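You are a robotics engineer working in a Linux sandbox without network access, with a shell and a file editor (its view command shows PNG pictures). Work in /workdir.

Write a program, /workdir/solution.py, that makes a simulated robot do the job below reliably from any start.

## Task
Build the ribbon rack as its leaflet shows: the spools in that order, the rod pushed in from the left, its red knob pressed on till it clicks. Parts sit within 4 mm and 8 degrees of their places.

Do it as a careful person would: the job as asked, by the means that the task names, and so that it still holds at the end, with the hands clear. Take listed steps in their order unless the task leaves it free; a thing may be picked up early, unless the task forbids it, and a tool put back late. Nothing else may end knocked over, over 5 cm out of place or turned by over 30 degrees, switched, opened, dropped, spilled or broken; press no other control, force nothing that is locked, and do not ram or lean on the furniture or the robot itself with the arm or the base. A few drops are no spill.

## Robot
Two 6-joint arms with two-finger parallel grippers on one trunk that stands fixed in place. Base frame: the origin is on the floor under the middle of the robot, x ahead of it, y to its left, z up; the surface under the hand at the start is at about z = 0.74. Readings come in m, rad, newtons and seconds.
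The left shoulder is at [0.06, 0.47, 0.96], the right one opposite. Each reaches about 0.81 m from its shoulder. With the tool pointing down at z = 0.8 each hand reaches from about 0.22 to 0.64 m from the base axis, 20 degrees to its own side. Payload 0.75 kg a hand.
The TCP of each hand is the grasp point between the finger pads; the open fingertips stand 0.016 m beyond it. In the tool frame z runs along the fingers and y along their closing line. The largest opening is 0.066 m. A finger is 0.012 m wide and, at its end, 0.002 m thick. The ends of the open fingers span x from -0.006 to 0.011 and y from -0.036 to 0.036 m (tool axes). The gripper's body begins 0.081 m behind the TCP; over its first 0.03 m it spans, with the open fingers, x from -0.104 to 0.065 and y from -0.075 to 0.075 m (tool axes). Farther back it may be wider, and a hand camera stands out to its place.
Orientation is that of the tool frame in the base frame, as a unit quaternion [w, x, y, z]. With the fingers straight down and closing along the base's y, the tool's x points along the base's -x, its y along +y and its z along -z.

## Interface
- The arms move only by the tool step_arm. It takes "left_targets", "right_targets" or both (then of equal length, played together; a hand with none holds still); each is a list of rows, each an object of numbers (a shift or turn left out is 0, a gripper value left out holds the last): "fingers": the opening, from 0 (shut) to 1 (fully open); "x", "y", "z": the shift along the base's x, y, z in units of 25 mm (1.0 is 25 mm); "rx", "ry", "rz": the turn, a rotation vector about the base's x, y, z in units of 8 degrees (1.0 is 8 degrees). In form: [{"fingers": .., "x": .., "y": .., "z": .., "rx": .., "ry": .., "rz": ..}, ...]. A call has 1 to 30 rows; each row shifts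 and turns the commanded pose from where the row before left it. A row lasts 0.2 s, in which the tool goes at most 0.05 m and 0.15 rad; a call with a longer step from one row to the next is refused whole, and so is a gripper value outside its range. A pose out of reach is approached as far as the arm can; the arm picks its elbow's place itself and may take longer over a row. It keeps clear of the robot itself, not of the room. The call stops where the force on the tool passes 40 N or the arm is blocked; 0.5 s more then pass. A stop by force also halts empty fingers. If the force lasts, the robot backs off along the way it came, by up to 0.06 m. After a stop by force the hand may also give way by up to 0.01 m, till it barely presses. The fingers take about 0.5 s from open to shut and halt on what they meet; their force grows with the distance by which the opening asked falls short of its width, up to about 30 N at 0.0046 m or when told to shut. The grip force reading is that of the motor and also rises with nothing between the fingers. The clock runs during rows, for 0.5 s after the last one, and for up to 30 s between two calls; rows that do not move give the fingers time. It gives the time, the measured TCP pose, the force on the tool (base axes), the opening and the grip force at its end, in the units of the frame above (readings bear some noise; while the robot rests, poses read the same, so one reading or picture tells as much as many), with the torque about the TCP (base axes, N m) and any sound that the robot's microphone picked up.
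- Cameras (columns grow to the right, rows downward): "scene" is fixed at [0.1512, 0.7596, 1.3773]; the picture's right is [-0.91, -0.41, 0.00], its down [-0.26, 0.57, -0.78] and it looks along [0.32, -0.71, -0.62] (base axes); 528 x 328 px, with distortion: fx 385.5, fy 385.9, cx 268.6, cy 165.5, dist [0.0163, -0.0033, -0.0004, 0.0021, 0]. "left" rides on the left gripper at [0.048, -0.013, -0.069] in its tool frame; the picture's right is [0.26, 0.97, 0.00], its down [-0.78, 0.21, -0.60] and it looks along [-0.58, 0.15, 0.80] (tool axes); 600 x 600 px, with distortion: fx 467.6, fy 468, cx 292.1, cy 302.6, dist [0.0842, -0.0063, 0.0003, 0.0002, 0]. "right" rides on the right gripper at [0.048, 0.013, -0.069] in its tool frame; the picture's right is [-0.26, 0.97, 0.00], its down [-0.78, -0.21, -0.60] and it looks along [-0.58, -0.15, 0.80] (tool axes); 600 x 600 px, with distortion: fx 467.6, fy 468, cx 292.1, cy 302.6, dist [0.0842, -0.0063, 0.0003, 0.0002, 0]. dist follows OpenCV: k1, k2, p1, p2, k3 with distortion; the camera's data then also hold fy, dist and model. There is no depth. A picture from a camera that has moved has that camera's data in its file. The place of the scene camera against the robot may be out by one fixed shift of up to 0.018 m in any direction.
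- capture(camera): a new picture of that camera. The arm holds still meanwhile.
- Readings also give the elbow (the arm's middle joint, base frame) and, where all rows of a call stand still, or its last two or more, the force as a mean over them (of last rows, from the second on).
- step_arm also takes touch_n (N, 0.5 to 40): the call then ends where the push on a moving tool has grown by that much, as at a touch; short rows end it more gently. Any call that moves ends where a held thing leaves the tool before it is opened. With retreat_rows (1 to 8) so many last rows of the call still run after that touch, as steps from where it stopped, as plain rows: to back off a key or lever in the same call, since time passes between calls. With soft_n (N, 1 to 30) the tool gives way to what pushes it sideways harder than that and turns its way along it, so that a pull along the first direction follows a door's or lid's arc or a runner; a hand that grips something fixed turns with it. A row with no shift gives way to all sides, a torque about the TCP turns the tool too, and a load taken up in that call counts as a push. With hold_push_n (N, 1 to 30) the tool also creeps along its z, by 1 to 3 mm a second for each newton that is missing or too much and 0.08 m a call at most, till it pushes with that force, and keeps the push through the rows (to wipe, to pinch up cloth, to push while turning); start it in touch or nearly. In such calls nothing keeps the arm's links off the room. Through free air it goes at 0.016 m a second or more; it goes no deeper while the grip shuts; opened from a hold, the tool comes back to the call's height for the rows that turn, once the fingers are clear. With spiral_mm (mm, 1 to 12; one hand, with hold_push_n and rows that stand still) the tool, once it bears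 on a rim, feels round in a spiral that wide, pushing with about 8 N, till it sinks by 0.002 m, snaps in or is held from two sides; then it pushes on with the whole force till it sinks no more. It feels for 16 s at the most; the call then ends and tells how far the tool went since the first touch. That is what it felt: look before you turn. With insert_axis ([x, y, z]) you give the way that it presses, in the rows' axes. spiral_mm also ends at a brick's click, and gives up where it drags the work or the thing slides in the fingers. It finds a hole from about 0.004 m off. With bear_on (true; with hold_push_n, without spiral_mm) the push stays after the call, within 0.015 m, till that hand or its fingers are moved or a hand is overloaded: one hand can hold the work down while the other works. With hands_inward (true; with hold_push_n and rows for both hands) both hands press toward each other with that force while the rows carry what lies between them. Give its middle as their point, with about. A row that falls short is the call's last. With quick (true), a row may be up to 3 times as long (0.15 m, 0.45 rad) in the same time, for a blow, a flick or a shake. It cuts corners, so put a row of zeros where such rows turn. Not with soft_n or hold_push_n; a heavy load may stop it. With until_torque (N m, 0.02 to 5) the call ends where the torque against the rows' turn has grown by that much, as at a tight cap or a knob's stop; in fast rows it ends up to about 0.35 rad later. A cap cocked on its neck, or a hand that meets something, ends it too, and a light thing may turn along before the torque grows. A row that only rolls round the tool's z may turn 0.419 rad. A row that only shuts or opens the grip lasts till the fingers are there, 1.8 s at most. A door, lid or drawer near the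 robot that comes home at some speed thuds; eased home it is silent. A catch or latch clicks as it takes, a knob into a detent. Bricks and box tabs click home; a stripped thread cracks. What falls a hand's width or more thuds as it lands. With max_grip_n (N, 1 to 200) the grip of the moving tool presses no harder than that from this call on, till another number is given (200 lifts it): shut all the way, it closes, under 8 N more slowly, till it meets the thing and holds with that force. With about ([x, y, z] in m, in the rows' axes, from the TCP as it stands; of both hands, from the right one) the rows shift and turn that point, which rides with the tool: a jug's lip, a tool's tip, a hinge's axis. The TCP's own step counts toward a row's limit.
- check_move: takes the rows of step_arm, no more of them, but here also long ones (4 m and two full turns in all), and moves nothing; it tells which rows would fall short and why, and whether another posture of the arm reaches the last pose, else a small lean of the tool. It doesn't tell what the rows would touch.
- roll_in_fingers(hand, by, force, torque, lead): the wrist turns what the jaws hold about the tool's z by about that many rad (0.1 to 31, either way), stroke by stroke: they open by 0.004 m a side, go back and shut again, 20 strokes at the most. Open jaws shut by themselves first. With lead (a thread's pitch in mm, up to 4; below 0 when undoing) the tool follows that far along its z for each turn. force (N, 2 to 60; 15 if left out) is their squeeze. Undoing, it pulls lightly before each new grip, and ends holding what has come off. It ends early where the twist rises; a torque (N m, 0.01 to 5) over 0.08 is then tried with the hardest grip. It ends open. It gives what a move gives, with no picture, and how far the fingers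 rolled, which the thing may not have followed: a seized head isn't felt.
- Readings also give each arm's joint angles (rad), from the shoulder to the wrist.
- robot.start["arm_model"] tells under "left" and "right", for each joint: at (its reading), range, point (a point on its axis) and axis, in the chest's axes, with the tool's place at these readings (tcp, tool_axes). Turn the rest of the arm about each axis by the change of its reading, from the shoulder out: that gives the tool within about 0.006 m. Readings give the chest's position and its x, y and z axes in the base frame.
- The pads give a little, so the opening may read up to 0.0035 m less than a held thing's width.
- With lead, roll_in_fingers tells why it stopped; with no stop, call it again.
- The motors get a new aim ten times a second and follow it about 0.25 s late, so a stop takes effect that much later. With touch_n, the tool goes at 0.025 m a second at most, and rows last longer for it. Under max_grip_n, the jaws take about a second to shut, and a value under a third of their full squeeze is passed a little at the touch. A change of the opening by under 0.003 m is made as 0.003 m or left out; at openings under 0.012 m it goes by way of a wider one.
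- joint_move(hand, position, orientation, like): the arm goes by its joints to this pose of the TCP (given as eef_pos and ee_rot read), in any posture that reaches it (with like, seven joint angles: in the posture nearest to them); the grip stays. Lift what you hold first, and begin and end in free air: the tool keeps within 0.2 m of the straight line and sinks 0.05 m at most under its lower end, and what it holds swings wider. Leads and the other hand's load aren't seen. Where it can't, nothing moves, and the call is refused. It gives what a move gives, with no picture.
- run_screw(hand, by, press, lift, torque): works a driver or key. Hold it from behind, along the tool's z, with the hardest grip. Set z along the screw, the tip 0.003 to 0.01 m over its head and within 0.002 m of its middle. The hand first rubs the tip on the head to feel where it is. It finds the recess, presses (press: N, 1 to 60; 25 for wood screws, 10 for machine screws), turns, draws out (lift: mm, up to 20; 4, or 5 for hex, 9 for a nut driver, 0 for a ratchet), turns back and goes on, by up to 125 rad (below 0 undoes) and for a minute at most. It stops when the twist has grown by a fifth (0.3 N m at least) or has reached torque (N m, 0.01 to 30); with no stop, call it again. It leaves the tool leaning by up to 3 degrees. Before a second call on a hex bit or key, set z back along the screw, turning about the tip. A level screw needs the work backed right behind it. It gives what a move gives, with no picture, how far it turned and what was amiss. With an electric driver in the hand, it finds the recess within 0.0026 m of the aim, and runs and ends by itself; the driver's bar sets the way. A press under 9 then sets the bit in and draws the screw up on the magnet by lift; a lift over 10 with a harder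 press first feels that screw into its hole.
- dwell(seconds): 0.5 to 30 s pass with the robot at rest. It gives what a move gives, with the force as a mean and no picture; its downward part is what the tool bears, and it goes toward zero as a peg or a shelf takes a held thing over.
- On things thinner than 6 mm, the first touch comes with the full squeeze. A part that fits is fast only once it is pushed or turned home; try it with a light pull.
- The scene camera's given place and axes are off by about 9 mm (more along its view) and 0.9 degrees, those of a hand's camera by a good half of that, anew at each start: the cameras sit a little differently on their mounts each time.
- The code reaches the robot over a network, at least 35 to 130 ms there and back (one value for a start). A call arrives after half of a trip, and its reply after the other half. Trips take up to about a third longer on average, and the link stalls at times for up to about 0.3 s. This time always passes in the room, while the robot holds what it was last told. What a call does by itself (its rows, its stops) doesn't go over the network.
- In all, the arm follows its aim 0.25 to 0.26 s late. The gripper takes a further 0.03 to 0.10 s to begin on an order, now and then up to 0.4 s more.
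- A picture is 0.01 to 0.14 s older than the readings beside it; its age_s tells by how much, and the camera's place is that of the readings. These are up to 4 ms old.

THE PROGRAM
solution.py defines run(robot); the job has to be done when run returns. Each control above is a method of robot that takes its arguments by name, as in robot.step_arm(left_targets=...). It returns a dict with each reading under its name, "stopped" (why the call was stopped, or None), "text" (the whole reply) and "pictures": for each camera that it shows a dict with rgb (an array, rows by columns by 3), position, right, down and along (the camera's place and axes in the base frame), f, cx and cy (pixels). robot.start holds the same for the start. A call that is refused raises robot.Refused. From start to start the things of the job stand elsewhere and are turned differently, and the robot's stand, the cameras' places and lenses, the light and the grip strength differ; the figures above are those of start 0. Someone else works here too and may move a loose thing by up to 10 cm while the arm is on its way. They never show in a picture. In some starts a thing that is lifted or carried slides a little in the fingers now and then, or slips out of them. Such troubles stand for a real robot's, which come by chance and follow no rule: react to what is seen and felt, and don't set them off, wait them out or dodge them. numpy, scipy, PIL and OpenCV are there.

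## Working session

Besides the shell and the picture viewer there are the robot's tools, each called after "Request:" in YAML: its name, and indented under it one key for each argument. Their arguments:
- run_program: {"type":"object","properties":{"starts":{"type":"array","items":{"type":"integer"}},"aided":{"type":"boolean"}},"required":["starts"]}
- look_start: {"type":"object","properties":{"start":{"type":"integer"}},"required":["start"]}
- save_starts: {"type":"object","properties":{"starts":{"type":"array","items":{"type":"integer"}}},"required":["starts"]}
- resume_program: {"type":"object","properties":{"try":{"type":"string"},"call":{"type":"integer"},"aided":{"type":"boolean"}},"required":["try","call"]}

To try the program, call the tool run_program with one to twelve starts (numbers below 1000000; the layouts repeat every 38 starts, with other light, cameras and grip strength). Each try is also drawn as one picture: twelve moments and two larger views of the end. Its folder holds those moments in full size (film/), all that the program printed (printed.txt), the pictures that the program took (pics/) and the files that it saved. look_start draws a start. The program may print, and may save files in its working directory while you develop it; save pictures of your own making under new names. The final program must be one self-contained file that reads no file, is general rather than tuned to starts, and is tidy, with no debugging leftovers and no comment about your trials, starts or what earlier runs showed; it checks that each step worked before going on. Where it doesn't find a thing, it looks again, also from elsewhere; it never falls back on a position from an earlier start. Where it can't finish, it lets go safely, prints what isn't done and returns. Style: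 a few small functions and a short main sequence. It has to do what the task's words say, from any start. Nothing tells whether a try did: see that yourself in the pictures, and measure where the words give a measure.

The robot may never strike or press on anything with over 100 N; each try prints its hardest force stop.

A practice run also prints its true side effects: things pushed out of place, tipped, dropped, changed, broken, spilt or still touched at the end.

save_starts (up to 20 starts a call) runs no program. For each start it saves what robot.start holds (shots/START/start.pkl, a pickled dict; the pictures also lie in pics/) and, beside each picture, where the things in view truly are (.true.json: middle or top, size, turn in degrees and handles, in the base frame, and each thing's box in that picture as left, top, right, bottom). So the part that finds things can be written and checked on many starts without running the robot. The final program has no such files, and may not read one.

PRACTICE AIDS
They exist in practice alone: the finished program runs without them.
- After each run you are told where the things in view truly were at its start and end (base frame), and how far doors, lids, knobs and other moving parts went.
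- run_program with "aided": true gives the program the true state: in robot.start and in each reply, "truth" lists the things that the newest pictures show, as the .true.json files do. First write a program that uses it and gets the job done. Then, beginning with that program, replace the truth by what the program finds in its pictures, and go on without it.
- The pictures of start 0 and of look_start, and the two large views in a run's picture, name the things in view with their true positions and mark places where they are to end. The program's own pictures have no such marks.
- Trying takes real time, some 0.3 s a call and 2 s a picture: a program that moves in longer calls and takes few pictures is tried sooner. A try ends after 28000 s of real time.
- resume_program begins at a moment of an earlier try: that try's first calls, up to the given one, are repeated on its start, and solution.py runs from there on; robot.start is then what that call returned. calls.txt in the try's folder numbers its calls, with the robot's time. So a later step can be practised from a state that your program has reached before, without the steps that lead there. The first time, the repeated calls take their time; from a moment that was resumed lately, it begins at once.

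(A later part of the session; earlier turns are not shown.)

Request:
run_program:
  starts: [1097,1099,1100,1078,1090,1095,1074,1098,1064,1067,1072,1086]
  aided: true

```text
start 1097: the program ran to its end; ended at 1238 s after 768 calls; force stops 0; side effects: none; picture: runs/028_start1097/film.png
truly, at the start (base frame, m): end plate middle [0.267, -0.172, 0.779], turned -97.0 degrees; end plate middle [0.26, -0.22, 0.779], turned -97.0 degrees; measuring bar middle [0.258, 0.019, 0.749], turned 84.0 degrees; ribbon spool middle [0.42, -0.193, 0.771], turned 167.0 degrees; ribbon spool middle [0.437, -0.123, 0.771], turned 167.0 degrees; ribbon spool middle [0.412, -0.228, 0.771], turned 167.0 degrees; ribbon spool middle [0.429, -0.158, 0.771], turned 167.0 degrees; ribbon rod middle [0.25, 0.284, 0.748], turned 81.0 degrees; rod knob middle [0.439, 0.213, 0.751], turned 118.0 degrees; ribbon rack base middle [0.393, 0.045, 0.762], turned -90.0 degrees; slotted holder middle [0.282, -0.198, 0.75], turned -97.0 degrees; ribbon rack leaflet middle [0.64, 0.071, 0.873], turned -77.0 degrees; card reel holder middle [0.424, -0.176, 0.751], turned -103.0 degrees; spool pin middle [0.285, 0.44, 0.781], turned 0.0 degrees; spool pin middle [0.285, 0.48, 0.781], turned 0.0 degrees
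truly, at the end (base frame, m): end plate middle [0.387, 0.128, 0.779], turned -89.0 degrees; end plate middle [0.39, -0.042, 0.779], turned -89.0 degrees; measuring bar middle [0.355, 0.042, 0.776], turned 91.0 degrees; ribbon spool middle [0.406, 0.098, 0.791], turned -179.0 degrees; ribbon spool middle [0.407, 0.061, 0.791], turned -179.0 degrees; ribbon spool middle [0.407, 0.026, 0.791], turned 0.0 degrees; ribbon spool middle [0.408, -0.011, 0.791], turned 1.0 degrees; ribbon rod middle [0.407, 0.047, 0.791], turned 1.0 degrees; rod knob middle [0.408, -0.058, 0.791], turned -180.0 degrees; slotted holder middle [0.281, -0.2, 0.75], turned -97.0 degrees; card reel holder middle [0.423, -0.18, 0.751], turned -103.0 degrees; ribbon rack base middle [0.395, 0.043, 0.762], turned -89.0 degrees; spool pin middle [0.285, 0.44, 0.781], turned 0.0 degrees; cone holder middle [0.395, 0.435, 0.76], turned 0.0 degrees; spool pin middle [0.285, 0.48, 0.781], turned 0.0 degrees; pin holder middle [0.285, 0.48, 0.751], turned -90.0 degrees
PLAN drop {'purple spool': 3, 'yellow spool': 2, 'pink spool': 2} move ['teal spool']
Trouble: the measuring bar is not where it was expected
DROP pink spool at [268. -41. 818.] rel base [-121.  -88.   55.] low 52 tipped 44
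Trouble: emulated drop
DROP yellow spool at [402.  76. 854.] rel base [11. 30. 91.] low 86 tipped -27
Trouble: emulated drop
MOVE teal spool [-16.  21.]
Trouble: the teal spool is not where it was expected
DROP purple spool at [405.  -7. 826.] rel base [ 13. -53.  63.] low 60 tipped 0
Trouble: emulated drop
!! 753 step_arm None ['heard: snap']
The rack is built.
calls 769 clock 1237.5 real 2306 cpu 256

start 1099: the program crashed; ended at 3007 s after 375 calls; force stops 0; side effects: none; picture: runs/028_start1099/film.png
truly, at the start (base frame, m): end plate middle [0.275, -0.194, 0.779], turned -89.0 degrees; end plate middle [0.276, -0.242, 0.779], turned -89.0 degrees; measuring bar middle [0.34, 0.056, 0.749], turned -89.0 degrees; ribbon spool middle [0.418, -0.186, 0.771], turned -175.0 degrees; ribbon spool middle [0.412, -0.114, 0.771], turned -175.0 degrees; ribbon spool middle [0.421, -0.222, 0.771], turned -175.0 degrees; ribbon spool middle [0.415, -0.15, 0.771], turned -175.0 degrees; ribbon rod middle [0.281, 0.239, 0.748], turned 86.0 degrees; rod knob middle [0.378, 0.237, 0.751], turned 164.0 degrees; slotted holder middle [0.294, -0.218, 0.75], turned -89.0 degrees; card reel holder middle [0.417, -0.168, 0.751], turned -85.0 degrees; ribbon rack base middle [0.443, 0.045, 0.762], turned -90.0 degrees; spool pin middle [0.335, 0.44, 0.781], turned 0.0 degrees; cone holder middle [0.445, 0.435, 0.76], turned 0.0 degrees; spool pin middle [0.335, 0.48, 0.781], turned 0.0 degrees; ribbon rack leaflet middle [0.756, 0.088, 0.873], turned -96.0 degrees
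truly, at the end (base frame, m): end plate middle [0.341, -0.153, 0.745], turned 135.0 degrees; end plate middle [0.437, 0.13, 0.779], turned -90.0 degrees; measuring bar middle [0.34, 0.056, 0.749], turned -89.0 degrees; ribbon spool middle [0.418, -0.186, 0.771], turned -176.0 degrees; ribbon spool middle [0.412, -0.114, 0.771], turned -175.0 degrees; ribbon spool middle [0.421, -0.222, 0.771], turned -175.0 degrees; ribbon spool middle [0.416, -0.15, 0.771], turned 12.0 degrees; ribbon rod middle [0.281, 0.239, 0.748], turned 86.0 degrees; rod knob middle [0.378, 0.237, 0.751], turned 164.0 degrees; slotted holder middle [0.293, -0.223, 0.75], turned -89.0 degrees; card reel holder middle [0.417, -0.168, 0.751], turned -85.0 degrees; spool pin middle [0.335, 0.44, 0.781], turned 0.0 degrees; spool pin middle [0.335, 0.48, 0.781], turned 0.0 degrees; spool pin middle [0.335, 0.52, 0.781], turned 0.0 degrees; pin holder middle [0.335, 0.48, 0.751], turned -90.0 degrees; cone holder middle [0.445, 0.435, 0.76], turned 0.0 degrees
PLAN drop {'right end plate': 1, 'knob': 2, 'purple spool': 4} move ['pink spool']
DROP right end plate at [ 344. -132.  928.] rel base [ -94. -185.  164.] low 158 tipped 42
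Trouble: emulated drop
!! 131 step_arm None []
Trouble: no hand can get at the right end plate
Trouble: no hand can get at the right end plate
Trouble: no hand can get at the right end plate
Trouble: no hand can get at the right end plate
Trouble: no hand can get at the right end plate
Trouble: no hand can get at the right end plate
Trouble: no hand can get at the right end plate
Trouble: no hand can get at the right end plate
Trouble: no hand can get at the right end plate
Trouble: no hand can get at the right end plate
Trouble: no hand can get at the right end plate
Trouble: no hand can get at the right end plate
Trouble: no hand can get at the right end plate
Trouble: no hand can get at the right end plate
Trouble: no hand can get at the right end plate
Trouble: no hand can get at the right end plate
Trouble: no hand can get at the right end plate
Trouble: the right end plate was not found
calls 376 clock 3007.4 real 5879 cpu 2634
Traceback (most recent call last):
  File "solution.py", line 1778, in run
    _run(_Robot(robot))
    ~~~~^^^^^^^^^^^^^^^
  File "solution.py", line 1567, in run
    build_in(bench, part)
    ~~~~~~~~^^^^^^^^^^^^^
  File "solution.py", line 1548, in build_in
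    bench.locate(part)
    ~~~~~~~~~~~~^^^^^^
  File "solution.py", line 1824, in _loc
    return _locate(b, part)
  File "solution.py", line 1621, in _locate1
    _locate0(bench, part)
    ~~~~~~~~^^^^^^^^^^^^^
  File "solution.py", line 1071, in locate
    view = self.peer(arm, point, distance, heading + (0, 0, 40, -40)[attempt], either_way=True)
  File "solution.py", line 1040, in peer
    return arm.look()
           ~~~~~~~~^^
  File "solution.py", line 676, in look
    picture = self.robot.capture(camera=self.side)['pictures'][self.side]
              ~~~~~~~~~~~~~~~~~~^^^^^^^^^^^^^^^^^^
  File "solution.py", line 1664, in call
    raise SystemError('dev time limit')
SystemError: dev time limit

start 1100: the program ran to its end; ended at 2060 s after 1099 calls; force stops 0; side effects: rr knob on the floor; picture: runs/028_start1100/film.png
truly, at the start (base frame, m): end plate middle [0.32, -0.173, 0.779], turned -92.0 degrees; end plate middle [0.319, -0.221, 0.779], turned -92.0 degrees; measuring bar middle [0.301, -0.021, 0.749], turned 127.0 degrees; ribbon spool middle [0.433, -0.179, 0.771], turned 175.0 degrees; ribbon spool middle [0.439, -0.107, 0.771], turned 175.0 degrees; ribbon spool middle [0.43, -0.215, 0.771], turned 175.0 degrees; ribbon spool middle [0.436, -0.143, 0.771], turned 175.0 degrees; ribbon rod middle [0.259, 0.253, 0.748], turned 93.0 degrees; rod knob middle [0.332, 0.153, 0.751], turned 123.0 degrees; slotted holder middle [0.338, -0.198, 0.75], turned -92.0 degrees; card reel holder middle [0.435, -0.161, 0.751], turned -95.0 degrees; ribbon rack base middle [0.443, 0.045, 0.762], turned -90.0 degrees; ribbon rack leaflet middle [0.75, -0.039, 0.873], turned -98.0 degrees; spool pin middle [0.335, 0.44, 0.781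], turned 0.0 degrees
truly, at the end (base frame, m): end plate middle [0.437, 0.13, 0.779], turned -90.0 degrees; end plate middle [0.437, -0.04, 0.779], turned -90.0 degrees; measuring bar middle [0.404, 0.044, 0.776], turned 90.0 degrees; ribbon spool middle [0.456, 0.098, 0.791], turned 0.0 degrees; ribbon spool middle [0.456, 0.063, 0.791], turned 0.0 degrees; ribbon spool middle [0.455, 0.028, 0.791], turned 0.0 degrees; ribbon spool middle [0.456, -0.008, 0.791], turned 0.0 degrees; ribbon rod middle [0.456, 0.048, 0.791], turned 180.0 degrees; slotted holder middle [0.335, -0.201, 0.75], turned -91.0 degrees; card reel holder middle [0.433, -0.166, 0.751], turned -95.0 degrees; ribbon rack base middle [0.444, 0.045, 0.762], turned -90.0 degrees; spool pin middle [0.335, 0.44, 0.781], turned 0.0 degrees; cone holder middle [0.445, 0.435, 0.76], turned 0.0 degrees; pin holder middle [0.335, 0.48, 0.751], turned -90.0 degrees; cone holder middle [0.44, 0.515, 0.76], turned 0.0 degrees; cone holder middle [0.52, 0.485, 0.76], turned 0.0 degrees
PLAN drop {'measuring bar': 1, 'pink spool': 4, 'knob': 1} move ['yellow spool']
DROP measuring bar at [294. -21. 779.] rel base [-143.  -65.   16.] low 30 tipped 0
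Trouble: emulated drop
Trouble: the fingers did not get round the measuring bar
DROP pink spool at [261. -10. 813.] rel base [-177.  -54.   50.] low 45 tipped -32
Trouble: emulated drop
MOVE yellow spool [-8. 32.]
Trouble: the yellow spool is not where it was expected
DROP knob at [349. 121. 873.] rel base [-89.  76. 110.] low 121 tipped -40
!! 753 step_arm None ['heard: thud']
!! 754 step_arm None ['heard: thud, thud']
Trouble: emulated drop
Trouble: the knob was not found
Trouble: the knob was not found
Trouble: the knob was not found
Trouble: the knob was not found
Trouble: the knob was not found
Trouble: the knob was not found
Trouble: the knob was not found
Trouble: the knob was not found
Not fitted: knob
calls 1100 clock 2060.1 real 3233 cpu 411

start 1078: the program ran to its end; ended at 892 s after 282 calls; force stops 0; side effects: none; picture: runs/028_start1078/film.png
truly, at the start (base frame, m): end plate middle [0.379, -0.249, 0.779], turned -81.0 degrees; end plate middle [0.387, -0.296, 0.779], turned -81.0 degrees; measuring bar middle [0.298, -0.07, 0.749], turned -95.0 degrees; ribbon spool middle [0.513, -0.258, 0.771], turned 168.0 degrees; ribbon spool middle [0.528, -0.188, 0.771], turned 168.0 degrees; ribbon spool middle [0.506, -0.294, 0.771], turned 168.0 degrees; ribbon spool middle [0.52, -0.223, 0.771], turned 168.0 degrees; ribbon rod middle [0.243, 0.217, 0.748], turned 84.0 degrees; rod knob middle [0.343, 0.045, 0.751], turned 177.0 degrees; slotted holder middle [0.401, -0.269, 0.75], turned -81.0 degrees; card reel holder middle [0.517, -0.241, 0.751], turned -102.0 degrees; ribbon rack base middle [0.443, -0.005, 0.762], turned -90.0 degrees
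truly, at the end (base frame, m): end plate middle [0.437, 0.08, 0.779], turned -90.0 degrees; end plate middle [0.436, -0.09, 0.779], turned -90.0 degrees; measuring bar middle [0.289, -0.064, 0.745], turned -90.0 degrees; ribbon spool middle [0.513, -0.258, 0.771], turned 168.0 degrees; ribbon spool middle [0.528, -0.188, 0.771], turned 168.0 degrees; ribbon spool middle [0.506, -0.294, 0.771], turned 168.0 degrees; ribbon spool middle [0.52, -0.223, 0.771], turned 168.0 degrees; ribbon rod middle [0.243, 0.217, 0.748], turned 84.0 degrees; rod knob middle [0.343, 0.045, 0.751], turned 177.0 degrees; slotted holder middle [0.4, -0.269, 0.75], turned -81.0 degrees; spool pin middle [0.335, 0.39, 0.781], turned 0.0 degrees; spool pin middle [0.335, 0.43, 0.781], turned 0.0 degrees; card reel holder middle [0.517, -0.241, 0.751], turned -102.0 degrees; cone holder middle [0.445, 0.385, 0.76], turned 0.0 degrees; pin holder middle [0.335, 0.43, 0.751], turned -90.0 degrees; ribbon rack base middle [0.443, -0.005, 0.762], turned -90.0 degrees
PLAN drop {'rod': 3, 'purple spool': 2, 'measuring bar': 1} move ['left end plate']
MOVE left end plate [-46.  77.]
Trouble: the left end plate is not where it was expected
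DROP measuring bar at [303. -71. 879.] rel base [-141.  -63.  116.] low 130 tipped 0
!! 185 step_arm None ['heard: thud']
Trouble: emulated drop
Trouble: no hand can get at the measuring bar
Trouble: no hand can get at the measuring bar
Trouble: no hand can get at the measuring bar
Trouble: no hand can get at the measuring bar
Trouble: no hand can get at the measuring bar
Trouble: no hand can get at the measuring bar
Trouble: no hand can get at the measuring bar
Trouble: no hand can get at the measuring bar
Trouble: no hand can get at the measuring bar
Trouble: no hand can get at the measuring bar
Trouble: no hand can get at the measuring bar
Trouble: no hand can get at the measuring bar
Trouble: no hand can get at the measuring bar
Trouble: no hand can get at the measuring bar
Trouble: no hand can get at the measuring bar
Trouble: no hand can get at the measuring bar
Trouble: no hand can get at the measuring bar
Not fitted: measuring bar, pink spool, yellow spool, teal spool, purple spool, rod, knob
calls 283 clock 891.5 real 2422 cpu 589

start 1090: the program ran to its end; ended at 1809 s after 912 calls; force stops 1, the hardest at 40 N; side effects: none; picture: runs/028_start1090/film.png
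truly, at the start (base frame, m): end plate middle [0.43, -0.095, 0.779], turned -114.0 degrees; end plate middle [0.41, -0.139, 0.779], turned -114.0 degrees; measuring bar middle [0.321, 0.003, 0.749], turned -86.0 degrees; ribbon spool middle [0.595, -0.167, 0.771], turned -179.0 degrees; ribbon spool middle [0.594, -0.095, 0.771], turned -179.0 degrees; ribbon spool middle [0.595, -0.203, 0.771], turned -179.0 degrees; ribbon spool middle [0.594, -0.131, 0.771], turned -179.0 degrees; ribbon rod middle [0.321, 0.273, 0.748], turned 98.0 degrees; rod knob middle [0.4, 0.182, 0.751], turned 174.0 degrees; slotted holder middle [0.437, -0.125, 0.75], turned -114.0 degrees; ribbon rack base middle [0.493, 0.095, 0.762], turned -90.0 degrees; card reel holder middle [0.594, -0.149, 0.751], turned -89.0 degrees
truly, at the end (base frame, m): end plate middle [0.374, 0.185, 0.779], turned -62.0 degrees; end plate middle [0.453, 0.034, 0.779], turned -62.0 degrees; measuring bar middle [0.384, 0.093, 0.776], turned -63.0 degrees; ribbon spool middle [0.405, 0.165, 0.791], turned -152.0 degrees; ribbon spool middle [0.421, 0.134, 0.791], turned 27.0 degrees; ribbon spool middle [0.585, -0.264, 0.771], turned 156.0 degrees; ribbon spool middle [0.615, -0.198, 0.771], turned 146.0 degrees; ribbon rod middle [0.301, 0.272, 0.748], turned 85.0 degrees; rod knob middle [0.309, 0.174, 0.751], turned -170.0 degrees; ribbon rack base middle [0.419, 0.112, 0.762], turned -63.0 degrees; slotted holder middle [0.437, -0.125, 0.75], turned -114.0 degrees; spool pin middle [0.385, 0.49, 0.781], turned 0.0 degrees; card reel holder middle [0.608, -0.215, 0.751], turned -115.0 degrees; spool pin middle [0.385, 0.53, 0.781], turned 0.0 degrees; cone holder middle [0.495, 0.485, 0.76],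 turned 0.0 degrees; pin holder middle [0.385, 0.53, 0.751], turned -90.0 degrees
PLAN drop {'teal spool': 4, 'right end plate': 4, 'yellow spool': 1} move ['pink spool']
DROP right end plate at [487.   7. 811.] rel base [ -6. -84.  48.] low 36 tipped 0
Trouble: emulated drop
!! 110 step_arm stopped in row 17 (right hand): the held thing left the tool; the commanded pose is now the measured one ['stopped in row 17 (right hand): the held thing left the tool; the commanded pose is now the measured one']
MOVE pink spool [-5. 37.]
Trouble: the pink spool is not where it was expected
!! 299 step_arm stopped in row 5 (right hand): the force on the tool passed its limit at 40 N (the readings are from after the stop); the commanded pose is now the measured one ['stops so far: 1, the hardest at 40 N', 'stopped in row 5 (right hand): the force on the tool passed its limit at 40 N (the readings are from after the stop); the commanded pose is now the measured one']
Trouble: the right arm stopped: stopped in row 5 (right hand): the force on the tool passed its limit at 40 N (the readings are from after the stop); the commanded pose is now the measured one
Trouble: the teal spool was not found
Trouble: the teal spool was not found
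Trouble: the teal spool was not found
Trouble: the teal spool was not found
Trouble: the teal spool was not found
Trouble: the teal spool was not found
Trouble: the teal spool was not found
Trouble: the teal spool was not found
Trouble: the teal spool was not found
Trouble: the teal spool was not found
Trouble: the teal spool was not found
Trouble: the teal spool was not found
Trouble: the teal spool was not found
Not fitted: teal spool, purple spool, rod, knob
calls 913 clock 1808.5 real 2573 cpu 233

start 1095: the program ran to its end; ended at 1224 s after 758 calls; force stops 0; side effects: none; picture: runs/028_start1095/film.png
truly, at the start (base frame, m): end plate middle [0.391, -0.161, 0.779], turned -93.0 degrees; end plate middle [0.388, -0.209, 0.779], turned -93.0 degrees; measuring bar middle [0.366, 0.01, 0.749], turned 99.0 degrees; ribbon spool middle [0.55, -0.215, 0.771], turned -148.0 degrees; ribbon spool middle [0.512, -0.154, 0.771], turned -148.0 degrees; ribbon spool middle [0.569, -0.246, 0.771], turned -148.0 degrees; ribbon spool middle [0.531, -0.185, 0.771], turned -148.0 degrees; ribbon rod middle [0.371, 0.251, 0.748], turned 103.0 degrees; rod knob middle [0.449, 0.227, 0.751], turned -175.0 degrees; ribbon rack base middle [0.543, 0.045, 0.762], turned -90.0 degrees; slotted holder middle [0.408, -0.186, 0.75], turned -93.0 degrees; spool pin middle [0.435, 0.44, 0.781], turned 0.0 degrees
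truly, at the end (base frame, m): end plate middle [0.537, 0.13, 0.779], turned -90.0 degrees; end plate middle [0.538, -0.04, 0.779], turned -90.0 degrees; measuring bar middle [0.504, 0.045, 0.776], turned 90.0 degrees; ribbon spool middle [0.556, 0.099, 0.791], turned 0.0 degrees; ribbon spool middle [0.556, 0.063, 0.791], turned 0.0 degrees; ribbon spool middle [0.556, 0.027, 0.791], turned 0.0 degrees; ribbon spool middle [0.556, -0.009, 0.791], turned 0.0 degrees; ribbon rod middle [0.556, 0.048, 0.791], turned 0.0 degrees; rod knob middle [0.556, -0.057, 0.791], turned 0.0 degrees; slotted holder middle [0.406, -0.186, 0.75], turned -92.0 degrees; card reel holder middle [0.542, -0.199, 0.751], turned -58.0 degrees; spool pin middle [0.435, 0.44, 0.781], turned 0.0 degrees; spool pin middle [0.435, 0.48, 0.781], turned 0.0 degrees; ribbon rack base middle [0.544, 0.045, 0.762], turned -90.0 degrees; pin holder middle [0.435, 0.48, 0.751], turned -90.0 degrees; spool pin middle [0.435, 0.52, 0.781], turned 0.0 degrees
PLAN drop {'teal spool': 3, 'right end plate': 4, 'left end plate': 2} move ['pink spool']
DROP left end plate at [411.  14. 856.] rel base [-130.  -25.   93.] low 85 tipped 40
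Trouble: emulated drop
!! 87 step_arm None []
!! 89 step_arm None []
DROP right end plate at [532. -46. 809.] rel base [-10. -85.  46.] low 34 tipped 0
Trouble: emulated drop
!! 173 step_arm stopped in row 8 (right hand): the held thing left the tool; the commanded pose is now the measured one ['stopped in row 8 (right hand): the held thing left the tool; the commanded pose is now the measured one']
MOVE pink spool [-59.  47.]
Trouble: the pink spool is not where it was expected
DROP teal spool at [554.  22. 825.] rel base [ 12. -17.  62.] low 58 tipped 0
Trouble: emulated drop
!! 743 step_arm None ['heard: snap']
The rack is built.
calls 759 clock 1223.8 real 2179 cpu 273

start 1074: the program ran to its end; ended at 912 s after 288 calls; force stops 0; side effects: none; picture: runs/028_start1074/film.png
truly, at the start (base frame, m): end plate middle [0.339, -0.234, 0.779], turned -112.0 degrees; end plate middle [0.321, -0.279, 0.779], turned -112.0 degrees; measuring bar middle [0.399, -0.029, 0.749], turned -84.0 degrees; ribbon spool middle [0.501, -0.252, 0.771], turned 150.0 degrees; ribbon spool middle [0.537, -0.19, 0.771], turned 150.0 degrees; ribbon spool middle [0.483, -0.283, 0.771], turned 150.0 degrees; ribbon spool middle [0.519, -0.221, 0.771], turned 150.0 degrees; ribbon rod middle [0.307, 0.153, 0.748], turned 107.0 degrees; rod knob middle [0.427, 0.137, 0.751], turned 138.0 degrees; slotted holder middle [0.347, -0.263, 0.75], turned -112.0 degrees; card reel holder middle [0.51, -0.236, 0.751], turned -120.0 degrees; ribbon rack base middle [0.493, -0.005, 0.762], turned -90.0 degrees
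truly, at the end (base frame, m): end plate middle [0.487, 0.08, 0.779], turned -90.0 degrees; end plate middle [0.487, -0.09, 0.779], turned -90.0 degrees; measuring bar middle [0.423, 0.004, 0.766], turned -67.0 degrees; ribbon spool middle [0.501, -0.252, 0.771], turned 150.0 degrees; ribbon spool middle [0.537, -0.19, 0.771], turned 150.0 degrees; ribbon spool middle [0.483, -0.283, 0.771], turned 150.0 degrees; ribbon spool middle [0.519, -0.221, 0.771], turned 150.0 degrees; ribbon rod middle [0.307, 0.153, 0.748], turned 107.0 degrees; rod knob middle [0.427, 0.137, 0.751], turned 138.0 degrees; slotted holder middle [0.346, -0.266, 0.75], turned -112.0 degrees; card reel holder middle [0.51, -0.236, 0.751], turned -120.0 degrees; ribbon rack base middle [0.494, -0.005, 0.762], turned -90.0 degrees
PLAN drop {'measuring bar': 2, 'yellow spool': 2, 'rod': 2} move ['pink spool']
DROP measuring bar at [458.  -2. 867.] rel base [-35.   7. 104.] low 116 tipped 0
Trouble: emulated drop
Trouble: no hand can get at the measuring bar
Trouble: no hand can get at the measuring bar
Trouble: no hand can get at the measuring bar
Trouble: no hand can get at the measuring bar
Trouble: no hand can get at the measuring bar
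Trouble: no hand can get at the measuring bar
Trouble: no hand can get at the measuring bar
Trouble: no hand can get at the measuring bar
Trouble: no hand can get at the measuring bar
Trouble: no hand can get at the measuring bar
Trouble: no hand can get at the measuring bar
Trouble: no hand can get at the measuring bar
Trouble: no hand can get at the measuring bar
Trouble: no hand can get at the measuring bar
Trouble: no hand can get at the measuring bar
Trouble: no hand can get at the measuring bar
Trouble: no hand can get at the measuring bar
Trouble: no hand can get at the measuring bar
Not fitted: measuring bar, pink spool, yellow spool, teal spool, purple spool, rod, knob
calls 289 clock 911.5 real 2830 cpu 836

start 1098: the program crashed; ended at 3009 s after 1138 calls; force stops 0; side effects: none; picture: runs/028_start1098/film.png
truly, at the start (base frame, m): end plate middle [0.26, -0.044, 0.779], turned -83.0 degrees; end plate middle [0.266, -0.092, 0.779], turned -83.0 degrees; measuring bar middle [0.299, 0.09, 0.749], turned 59.0 degrees; ribbon spool middle [0.58, -0.026, 0.771], turned -176.0 degrees; ribbon spool middle [0.575, 0.046, 0.771], turned -176.0 degrees; ribbon spool middle [0.583, -0.062, 0.771], turned -176.0 degrees; ribbon spool middle [0.577, 0.01, 0.771], turned -176.0 degrees; ribbon rod middle [0.27, 0.304, 0.748], turned 88.0 degrees; rod knob middle [0.447, 0.244, 0.751], turned 160.0 degrees; slotted holder middle [0.282, -0.066, 0.75], turned -83.0 degrees; ribbon rack base middle [0.443, 0.095, 0.762], turned -90.0 degrees; spool pin middle [0.335, 0.49, 0.781], turned 0.0 degrees; card reel holder middle [0.579, -0.008, 0.751], turned -86.0 degrees; cone holder middle [0.445, 0.485, 0.76], turned 0.0 degrees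; pin holder middle [0.335, 0.53, 0.751], turned -90.0 degrees
truly, at the end (base frame, m): 
ne []
The left end plate was not seen in its place.
The right end plate was not seen in its place.
Trouble: the left end plate was not found
The right end plate was not seen in its place.
Trouble: the left end plate was not found
The right end plate was not seen in its place.
Trouble: the left end plate was not found
The right end plate was not seen in its place.
Trouble: the left end plate was not found
The right end plate was not seen in its place.
Trouble: the left end plate was not found
The right end plate was not seen in its place.
Trouble: the left end plate was not found
The right end plate was not seen in its place.
Trouble: the left end plate was not found
The right end plate was not seen in its place.
Trouble: the left end plate was not found
The right end plate was not seen in its place.
Trouble: the left end plate was not found
The right end plate was not seen in its place.
Trouble: the left end plate was not found
The right end plate was not seen in its place.
Trouble: the left end plate was not found
The right end plate was not seen in its place.
calls 1139 clock 3009.3 real 4802 cpu 1160
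Traceback (most recent call last):
  File "solution.py", line 1778, in run
    _run(_Robot(robot))
    ~~~~^^^^^^^^^^^^^^^
  File "solution.py", line 1567, in run
    build_in(bench, part)
    ~~~~~~~~^^^^^^^^^^^^^
  File "solution.py", line 1548, in build_in
    bench.locate(part)
    ~~~~~~~~~~~~^^^^^^
  File "solution.py", line 1824, in _loc
    return _locate(b, part)
  File "solution.py", line 1621, in _locate1
    _locate0(bench, part)
    ~~~~~~~~^^^^^^^^^^^^^
  File "solution.py", line 1065, in locate
    self.search([part], self.surroundings())
    ~~~~~~~~~~~^^^^^^^^^^^^^^^^^^^^^^^^^^^^^
  File "solution.py", line 1054, in search
    self.scan(arm, self.peer(arm, point, distance, heading, either_way=True))
                   ~~~~~~~~~^^^^^^^^^^^^^^^^^^^^^^^^^^^^^^^^^^^^^^^^^^^^^^^^
  File "solution.py", line 1040, in peer
    return arm.look()
           ~~~~~~~~^^
  File "solution.py", line 676, in look
    picture = self.robot.capture(camera=self.side)['pictures'][self.side]
              ~~~~~~~~~~~~~~~~~~^^^^^^^^^^^^^^^^^^
  File "solution.py", line 1664, in call
    raise SystemError('dev time limit')
SystemError: dev time limit

start 1064: the program ran to its end; ended at 1348 s after 903 calls; force stops 0; side effects: none; picture: runs/028_start1064/film.png
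truly, at the start (base frame, m): end plate middle [0.315, -0.157, 0.779], turned -60.0 degrees; end plate middle [0.339, -0.198, 0.779], turned -60.0 degrees; measuring bar middle [0.37, 0.05, 0.749], turned 111.0 degrees; ribbon spool middle [0.448, -0.168, 0.771], turned 177.0 degrees; ribbon spool middle [0.452, -0.096, 0.771], turned 177.0 degrees; ribbon spool middle [0.446, -0.204, 0.771], turned 177.0 degrees; ribbon spool middle [0.45, -0.132, 0.771], turned 177.0 degrees; ribbon rod middle [0.302, 0.311, 0.748], turned 82.0 degrees; rod knob middle [0.452, 0.24, 0.751], turned 175.0 degrees; slotted holder middle [0.343, -0.168, 0.75], turned -60.0 degrees; card reel holder middle [0.449, -0.15, 0.751], turned -93.0 degrees; ribbon rack base middle [0.493, 0.095, 0.762], turned -90.0 degrees; ribbon rack leaflet middle [0.764, 0.05, 0.873], turned -84.0 degrees
truly, at the end (base frame, m): end plate middle [0.488, 0.008, 0.779], turned -90.0 degrees; end plate middle [0.489, 0.178, 0.779], turned -90.0 degrees; measuring bar middle [0.455, 0.093, 0.776], turned 90.0 degrees; ribbon spool middle [0.507, 0.147, 0.791], turned 0.0 degrees; ribbon spool middle [0.507, 0.111, 0.791], turned 0.0 degrees; ribbon spool middle [0.507, 0.075, 0.791], turned 0.0 degrees; ribbon spool middle [0.506, 0.039, 0.791], turned 180.0 degrees; ribbon rod middle [0.507, 0.096, 0.791], turned 0.0 degrees; slotted holder middle [0.34, -0.171, 0.75], turned -60.0 degrees; card reel holder middle [0.445, -0.158, 0.751], turned -94.0 degrees; ribbon rack base middle [0.495, 0.093, 0.762], turned -90.0 degrees; spool pin middle [0.385, 0.49, 0.781], turned 0.0 degrees; spool pin middle [0.385, 0.53, 0.781], turned 0.0 degrees; cone holder middle [0.495, 0.485, 0.76], turned 0.0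 degrees; pin holder middle [0.385, 0.53, 0.751], turned -90.0 degrees; spool pin middle [0.385, 0.57, 0.781], turned 0.0 degrees
PLAN drop {'knob': 4, 'purple spool': 4, 'teal spool': 3} move ['yellow spool']
Trouble: the measuring bar is not where it was expected
MOVE yellow spool [35.  5.]
Trouble: the yellow spool is not where it was expected
DROP teal spool at [309.  19. 765.] rel base [-183.  -80.    1.] low -2 tipped 0
Trouble: emulated drop
DROP purple spool at [297. -10. 817.] rel base [-193. -108.   54.] low 51 tipped -44
Trouble: emulated drop
rod caught 10 [ 0.4 18.3 -0.6]
Trouble: the knob is not where it was expected
DROP knob at [402. -42. 774.] rel base [ -90. -139.   10.] low 23 tipped 0
Trouble: emulated drop
!! 888 step_arm None ['heard: snap']
The rack is built.
calls 904 clock 1348.1 real 2341 cpu 255

start 1067: the program ran to its end; ended at 1211 s after 815 calls; force stops 0; side effects: none; picture: runs/028_start1067/film.png
truly, at the start (base frame, m): end plate middle [0.421, -0.157, 0.779], turned -118.0 degrees; end plate middle [0.398, -0.2, 0.779], turned -118.0 degrees; measuring bar middle [0.289, -0.074, 0.749], turned -91.0 degrees; ribbon spool middle [0.547, -0.248, 0.771], turned 178.0 degrees; ribbon spool middle [0.55, -0.176, 0.771], turned 178.0 degrees; ribbon spool middle [0.546, -0.284, 0.771], turned 178.0 degrees; ribbon spool middle [0.549, -0.212, 0.771], turned 178.0 degrees; ribbon rod middle [0.333, 0.172, 0.748], turned 86.0 degrees; rod knob middle [0.397, 0.179, 0.751], turned -178.0 degrees; slotted holder middle [0.426, -0.187, 0.75], turned -118.0 degrees; ribbon rack base middle [0.493, -0.005, 0.762], turned -90.0 degrees; card reel holder middle [0.548, -0.23, 0.751], turned -92.0 degrees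; spool pin middle [0.385, 0.39, 0.781], turned 0.0 degrees; spool pin middle [0.385, 0.43, 0.781], turned 0.0 degrees; cone holder middle [0.495, 0.385, 0.76], turned 0.0 degrees; pin holder middle [0.385, 0.43, 0.751], turned -90.0 degrees
truly, at the end (base frame, m): end plate middle [0.484, 0.098, 0.779], turned -86.0 degrees; end plate middle [0.495, -0.072, 0.779], turned -86.0 degrees; measuring bar middle [0.456, 0.011, 0.776], turned -86.0 degrees; ribbon spool middle [0.504, 0.068, 0.791], turned 4.0 degrees; ribbon spool middle [0.507, 0.032, 0.791], turned 4.0 degrees; ribbon spool middle [0.509, -0.003, 0.791], turned 4.0 degrees; ribbon spool middle [0.511, -0.039, 0.791], turned -176.0 degrees; ribbon rod middle [0.508, 0.018, 0.791], turned 4.0 degrees; rod knob middle [0.514, -0.087, 0.791], turned 5.0 degrees; slotted holder middle [0.425, -0.189, 0.75], turned -117.0 degrees; spool pin middle [0.385, 0.39, 0.781], turned 0.0 degrees; spool pin middle [0.385, 0.43, 0.781], turned 0.0 degrees; pin holder middle [0.385, 0.43, 0.751], turned -90.0 degrees; card reel holder middle [0.547, -0.234, 0.751], turned -92.0 degrees; spool pin middle [0.385, 0.47, 0.781], turned 0.0 degrees; ribbon rack base middle [0.496, 0.014, 0.762], turned -86.0 degrees
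PLAN drop {'purple spool': 2, 'yellow spool': 3, 'right end plate': 3} move ['teal spool']
DROP right end plate at [486. -83. 812.] rel base [ -7. -76.  49.] low 39 tipped -29
Trouble: emulated drop
DROP yellow spool at [506.  31. 826.] rel base [12. 17. 63.] low 59 tipped 0
Trouble: emulated drop
Trouble: the yellow spool is not where it was expected
MOVE teal spool [-33.  12.]
Trouble: the teal spool is not where it was expected
DROP purple spool at [508. -22. 890.] rel base [ 14. -35. 127.] low 122 tipped -35
Trouble: emulated drop
!! 800 step_arm None ['heard: snap']
The rack is built.
calls 816 clock 1210.6 real 2048 cpu 170

start 1072: the program crashed; ended at 3018 s after 277 calls; force stops 0; side effects: none; picture: runs/028_start1072/film.png
truly, at the start (base frame, m): end plate middle [0.296, -0.297, 0.779], turned -83.0 degrees; end plate middle [0.302, -0.345, 0.779], turned -83.0 degrees; measuring bar middle [0.267, -0.145, 0.749], turned -68.0 degrees; ribbon spool middle [0.457, -0.272, 0.771], turned -172.0 degrees; ribbon spool middle [0.447, -0.2, 0.771], turned -172.0 degrees; ribbon spool middle [0.463, -0.307, 0.771], turned -172.0 degrees; ribbon spool middle [0.452, -0.236, 0.771], turned -172.0 degrees; ribbon rod middle [0.222, 0.138, 0.748], turned 102.0 degrees; rod knob middle [0.412, 0.145, 0.751], turned 125.0 degrees; ribbon rack base middle [0.393, -0.055, 0.762], turned -90.0 degrees; slotted holder middle [0.317, -0.319, 0.75], turned -83.0 degrees; card reel holder middle [0.455, -0.254, 0.751], turned -82.0 degrees; ribbon rack leaflet middle [0.679, -0.031, 0.873], turned -86.0 degrees; cone holder middle [0.395, 0.335, 0.76], turned 0.0 degrees; spool pin middle [0.285, 0.38, 0.781], turned 0.0 degrees; pin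 holder middle [0.285, 0.38, 0.751], turned -90.0 degrees
truly, at the end (base frame, m): end plate middle [0.374, 0.101, 0.745], turned 27.0 degrees; end plate middle [0.301, -0.348, 0.779], turned -83.0 degrees; measuring bar middle [0.267, -0.145, 0.749], turned -68.0 degrees; ribbon spool middle [0.457, -0.272, 0.771], turned -172.0 degrees; ribbon spool middle [0.447, -0.2, 0.771], turned -172.0 degrees; ribbon spool middle [0.463, -0.307, 0.771], turned -172.0 degrees; ribbon spool middle [0.452, -0.236, 0.771], turned -172.0 degrees; ribbon rod middle [0.222, 0.138, 0.748], turned 102.0 degrees; rod knob middle [0.416, 0.149, 0.751], turned 112.0 degrees; slotted holder middle [0.316, -0.322, 0.75], turned -83.0 degrees; pin holder middle [0.285, 0.38, 0.751], turned -90.0 degrees; card reel holder middle [0.455, -0.254, 0.751], turned -82.0 degrees; ribbon rack base middle [0.393, -0.055, 0.762], turned -90.0 degrees; cone holder middle [0.39, 0.415, 0.76], turned 0.0 degrees; cone holder middle [0.47, 0.385, 0.76], turned 0.0 degrees; ribbon rack leaflet middle [0.679, -0.031, 0.873], turned -86.0 degrees
PLAN drop {'teal spool': 1, 'left end plate': 2, 'knob': 1} move ['rod']
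DROP left end plate at [388.  52. 836.] rel base [ -9. 104.  73.] low 66 tipped -43
Trouble: emulated drop
Trouble: the left end plate was not found
Trouble: the left end plate was not found
Trouble: the left end plate was not found
Trouble: the left end plate was not found
Trouble: the left end plate was not found
calls 278 clock 3018.2 real 5806 cpu 2507
Traceback (most recent call last):
  File "solution.py", line 1778, in run
    _run(_Robot(robot))
    ~~~~^^^^^^^^^^^^^^^
  File "solution.py", line 1567, in run
    build_in(bench, part)
    ~~~~~~~~^^^^^^^^^^^^^
  File "solution.py", line 1548, in build_in
    bench.locate(part)
    ~~~~~~~~~~~~^^^^^^
  File "solution.py", line 1824, in _loc
    return _locate(b, part)
  File "solution.py", line 1621, in _locate1
    _locate0(bench, part)
    ~~~~~~~~^^^^^^^^^^^^^
  File "solution.py", line 1077, in locate
    self.search([part], [(*point[:2], 0), (*point[:2], 90)])
    ~~~~~~~~~~~^^^^^^^^^^^^^^^^^^^^^^^^^^^^^^^^^^^^^^^^^^^^^
  File "solution.py", line 1054, in search
    self.scan(arm, self.peer(arm, point, distance, heading, either_way=True))
                   ~~~~~~~~~^^^^^^^^^^^^^^^^^^^^^^^^^^^^^^^^^^^^^^^^^^^^^^^^
  File "solution.py", line 1040, in peer
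    return arm.look()
           ~~~~~~~~^^
  File "solution.py", line 676, in look
    picture = self.robot.capture(camera=self.side)['pictures'][self.side]
              ~~~~~~~~~~~~~~~~~~^^^^^^^^^^^^^^^^^^
  File "solution.py", line 1664, in call
    raise SystemError('dev time limit')
SystemError: dev time limit

start 1086: the program ran to its end; ended at 1255 s after 818 calls; force stops 0; side effects: none; picture: runs/028_start1086/film.png
truly, at the start (base frame, m): end plate middle [0.29, -0.311, 0.779], turned -91.0 degrees; end plate middle [0.289, -0.359, 0.779], turned -91.0 degrees; measuring bar middle [0.314, -0.091, 0.749], turned -82.0 degrees; ribbon spool middle [0.6, -0.262, 0.771], turned 161.0 degrees; ribbon spool middle [0.624, -0.194, 0.771], turned 161.0 degrees; ribbon spool middle [0.589, -0.296, 0.771], turned 161.0 degrees; ribbon spool middle [0.612, -0.228, 0.771], turned 161.0 degrees; ribbon rod middle [0.254, 0.162, 0.748], turned 86.0 degrees; rod knob middle [0.447, 0.135, 0.751], turned 162.0 degrees; ribbon rack base middle [0.443, -0.055, 0.762], turned -90.0 degrees; slotted holder middle [0.308, -0.335, 0.75], turned -91.0 degrees; card reel holder middle [0.606, -0.245, 0.751], turned -109.0 degrees; spool pin middle [0.335, 0.34, 0.781], turned 0.0 degrees; cone holder middle [0.445, 0.335, 0.76], turned 0.0 degrees; ribbon rack leaflet middle [0.707, 0.087, 0.873], turned -101.0 degrees; pin holder middle [0.335, 0.38, 0.751], turned -90.0 degrees
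truly, at the end (base frame, m): end plate middle [0.441, 0.031, 0.779], turned -92.0 degrees; end plate middle [0.235, -0.156, 0.745], turned -131.0 degrees; measuring bar middle [0.404, -0.053, 0.773], turned -92.0 degrees; ribbon spool middle [0.459, -0.001, 0.791], turned -2.0 degrees; ribbon spool middle [0.458, -0.036, 0.791], turned 178.0 degrees; ribbon spool middle [0.457, -0.072, 0.791], turned -2.0 degrees; ribbon spool middle [0.455, -0.108, 0.791], turned 178.0 degrees; ribbon rod middle [0.457, -0.052, 0.79], turned 2.0 degrees; rod knob middle [0.454, -0.157, 0.788], turned 132.0 degrees; spool pin middle [0.335, 0.34, 0.781], turned 0.0 degrees; slotted holder middle [0.307, -0.336, 0.75], turned -91.0 degrees; pin holder middle [0.335, 0.38, 0.751], turned -90.0 degrees; cone holder middle [0.445, 0.335, 0.76], turned 0.0 degrees; ribbon rack base middle [0.445, -0.054, 0.762], turned -92.0 degrees; cone holder middle [0.52, 0.385, 0.76], turned 0.0 degrees; card reel holder middle [0.606, -0.245, 0.751], turned -109.0 degrees
PLAN drop {'teal spool': 1, 'yellow spool': 3, 'measuring bar': 3} move ['right end plate']
MOVE right end plate [18. 22.]
DROP measuring bar at [404. -60. 801.] rel base [-43.  -2.  38.] low 51 tipped 0
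Trouble: emulated drop
Trouble: no hand can get at the measuring bar
DROP yellow spool at [457. -22. 846.] rel base [10. 36. 83.] low 78 tipped -29
Trouble: emulated drop
The right end plate was not seen in its place.
DROP teal spool at [ 598. -287.  904.] rel base [ 150. -230.  141.] low 136 tipped -30
!! 434 step_arm None ['heard: thud']
Trouble: emulated drop
The right end plate was not seen in its place.
!! 481 step_arm None []
The right end plate was not seen in its place.
The right end plate was not seen in its place.
The right end plate was not seen in its place.
!! 792 step_arm None ['heard: snap']
The right end plate was not seen in its place.
Not fitted: right end plate
calls 819 clock 1254.9 real 2187 cpu 223
```

```bash
cd /workdir; grep -n -E "==|Trouble|!!|DROP|MOVE|jolt" runs/028_start1090/log.txt | cut -c1-150 | head -60
```

```text
12:   == locate #2 t=0 base
48:   == locate #18 t=70 left end plate
58:   == grasp #21 t=81 left left end plate w 0.01 tcp [ 428. -100.  805.] yaw -25 tilt 35 lean -0
84:   == put #47 t=108 left left end plate tcp [488. 175. 809.] yaw -0 tilt 36 lean -0
111:   == verify #74 t=140 
115:   == locate #75 t=140 right end plate
124:   == grasp #78 t=149 right right end plate w 0.01 tcp [ 410. -144.  805.] yaw -25 tilt 31 lean 0
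141:   == put #97 t=170 right right end plate tcp [489.   6. 806.] yaw -1 tilt 30 lean 0
151:DROP right end plate at [487.   7. 811.] rel base [ -6. -84.  48.] low 36 tipped 0
152:Trouble: emulated drop
153:   == recover #106 t=186 
154:   == set_down #109 t=191 right right end plate tcp [393.  97. 803.] yaw 60 tilt 31 lean 1
155:!! 110 step_arm stopped in row 17 (right hand): the held thing left the tool; the commanded pose is now the measured one ['stopped in row 17 (righ
156:   == verify #114 t=201 
158:   == locate #115 t=201 base
172:   == locate #122 t=223 right end plate
177:   == verify #124 t=226 
181:   == locate #125 t=226 measuring bar
185:   == grasp #127 t=239 left measuring bar w 0.01 tcp [320.  -1. 761.] yaw -86 tilt 10 lean 0
207:   == put #148 t=261 left measuring bar tcp [384.  89. 788.] yaw -63 tilt 10 lean -0
251:   == verify #178 t=298 
257:   == locate #179 t=298 pink spool
260:   jolt purple spool
263:MOVE pink spool [-5. 37.]
265:   == grasp #182 t=307 right pink spool w 0.02 tcp [ 580. -136.  796.] yaw 0 tilt 20 lean 0
267:Trouble: the pink spool is not where it was expected
268:   == recover #184 t=311 
269:   == verify #186 t=314 
277:   == locate #190 t=323 pink spool
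283:   == grasp #193 t=332 right pink spool w 0.02 tcp [ 591. -172.  797.] yaw -0 tilt 10 lean -0
301:   == set_down #213 t=353 right pink spool tcp [370. -10. 794.] yaw 90 tilt 10 lean -0
313:   == grasp #223 t=376 left pink spool w 0.02 tcp [369.  -9. 793.] yaw -90 tilt 10 lean 0
339:   == put #245 t=400 left pink spool tcp [409. 164. 817.] yaw 27 tilt -0 lean 0
379:   == verify #273 t=438 
385:   == locate #274 t=438 yellow spool
386:   jolt purple spool
390:   == grasp #277 t=446 right yellow spool w 0.02 tcp [ 581. -101.  795.] yaw 1 tilt 30 lean -1
409:   == put #298 t=469 right yellow spool tcp [407. 122. 811.] yaw 27 tilt 44 lean 0
410:!! 299 step_arm stopped in row 5 (right hand): the force on the tool passed its limit at 40 N (the readings are from after the stop); the commande
411:Trouble: the right arm stopped: stopped in row 5 (right hand): the force on the tool passed its limit at 40 N (the readings are from after the sto
412:   == recover #299 t=471 
413:   == set_down #301 t=472 right yellow spool tcp [339.  18. 792.] yaw 60 tilt 10 lean -0
425:   == verify #310 t=489 
435:   == locate #311 t=489 yellow spool
441:   == grasp #314 t=500 left yellow spool w 0.02 tcp [341.  21. 793.] yaw -120 tilt 10 lean -0
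464:   == put #334 t=522 left yellow spool tcp [421. 129. 818.] yaw 27 tilt 10 lean -0
509:   == verify #363 t=561 
518:   == locate #364 t=561 teal spool
595:Trouble: the teal spool was not found
596:   == recover #408 t=672 
597:   == verify #410 t=674 
612:   == locate #415 t=682 teal spool
679:Trouble: the teal spool was not found
680:   == recover #451 t=767 
681:   == verify #453 t=769 
693:   == locate #456 t=773 teal spool
759:Trouble: the teal spool was not found
760:   == recover #492 t=860 
761:   == verify #494 t=862 
776:   == locate #499 t=870 teal spool
```

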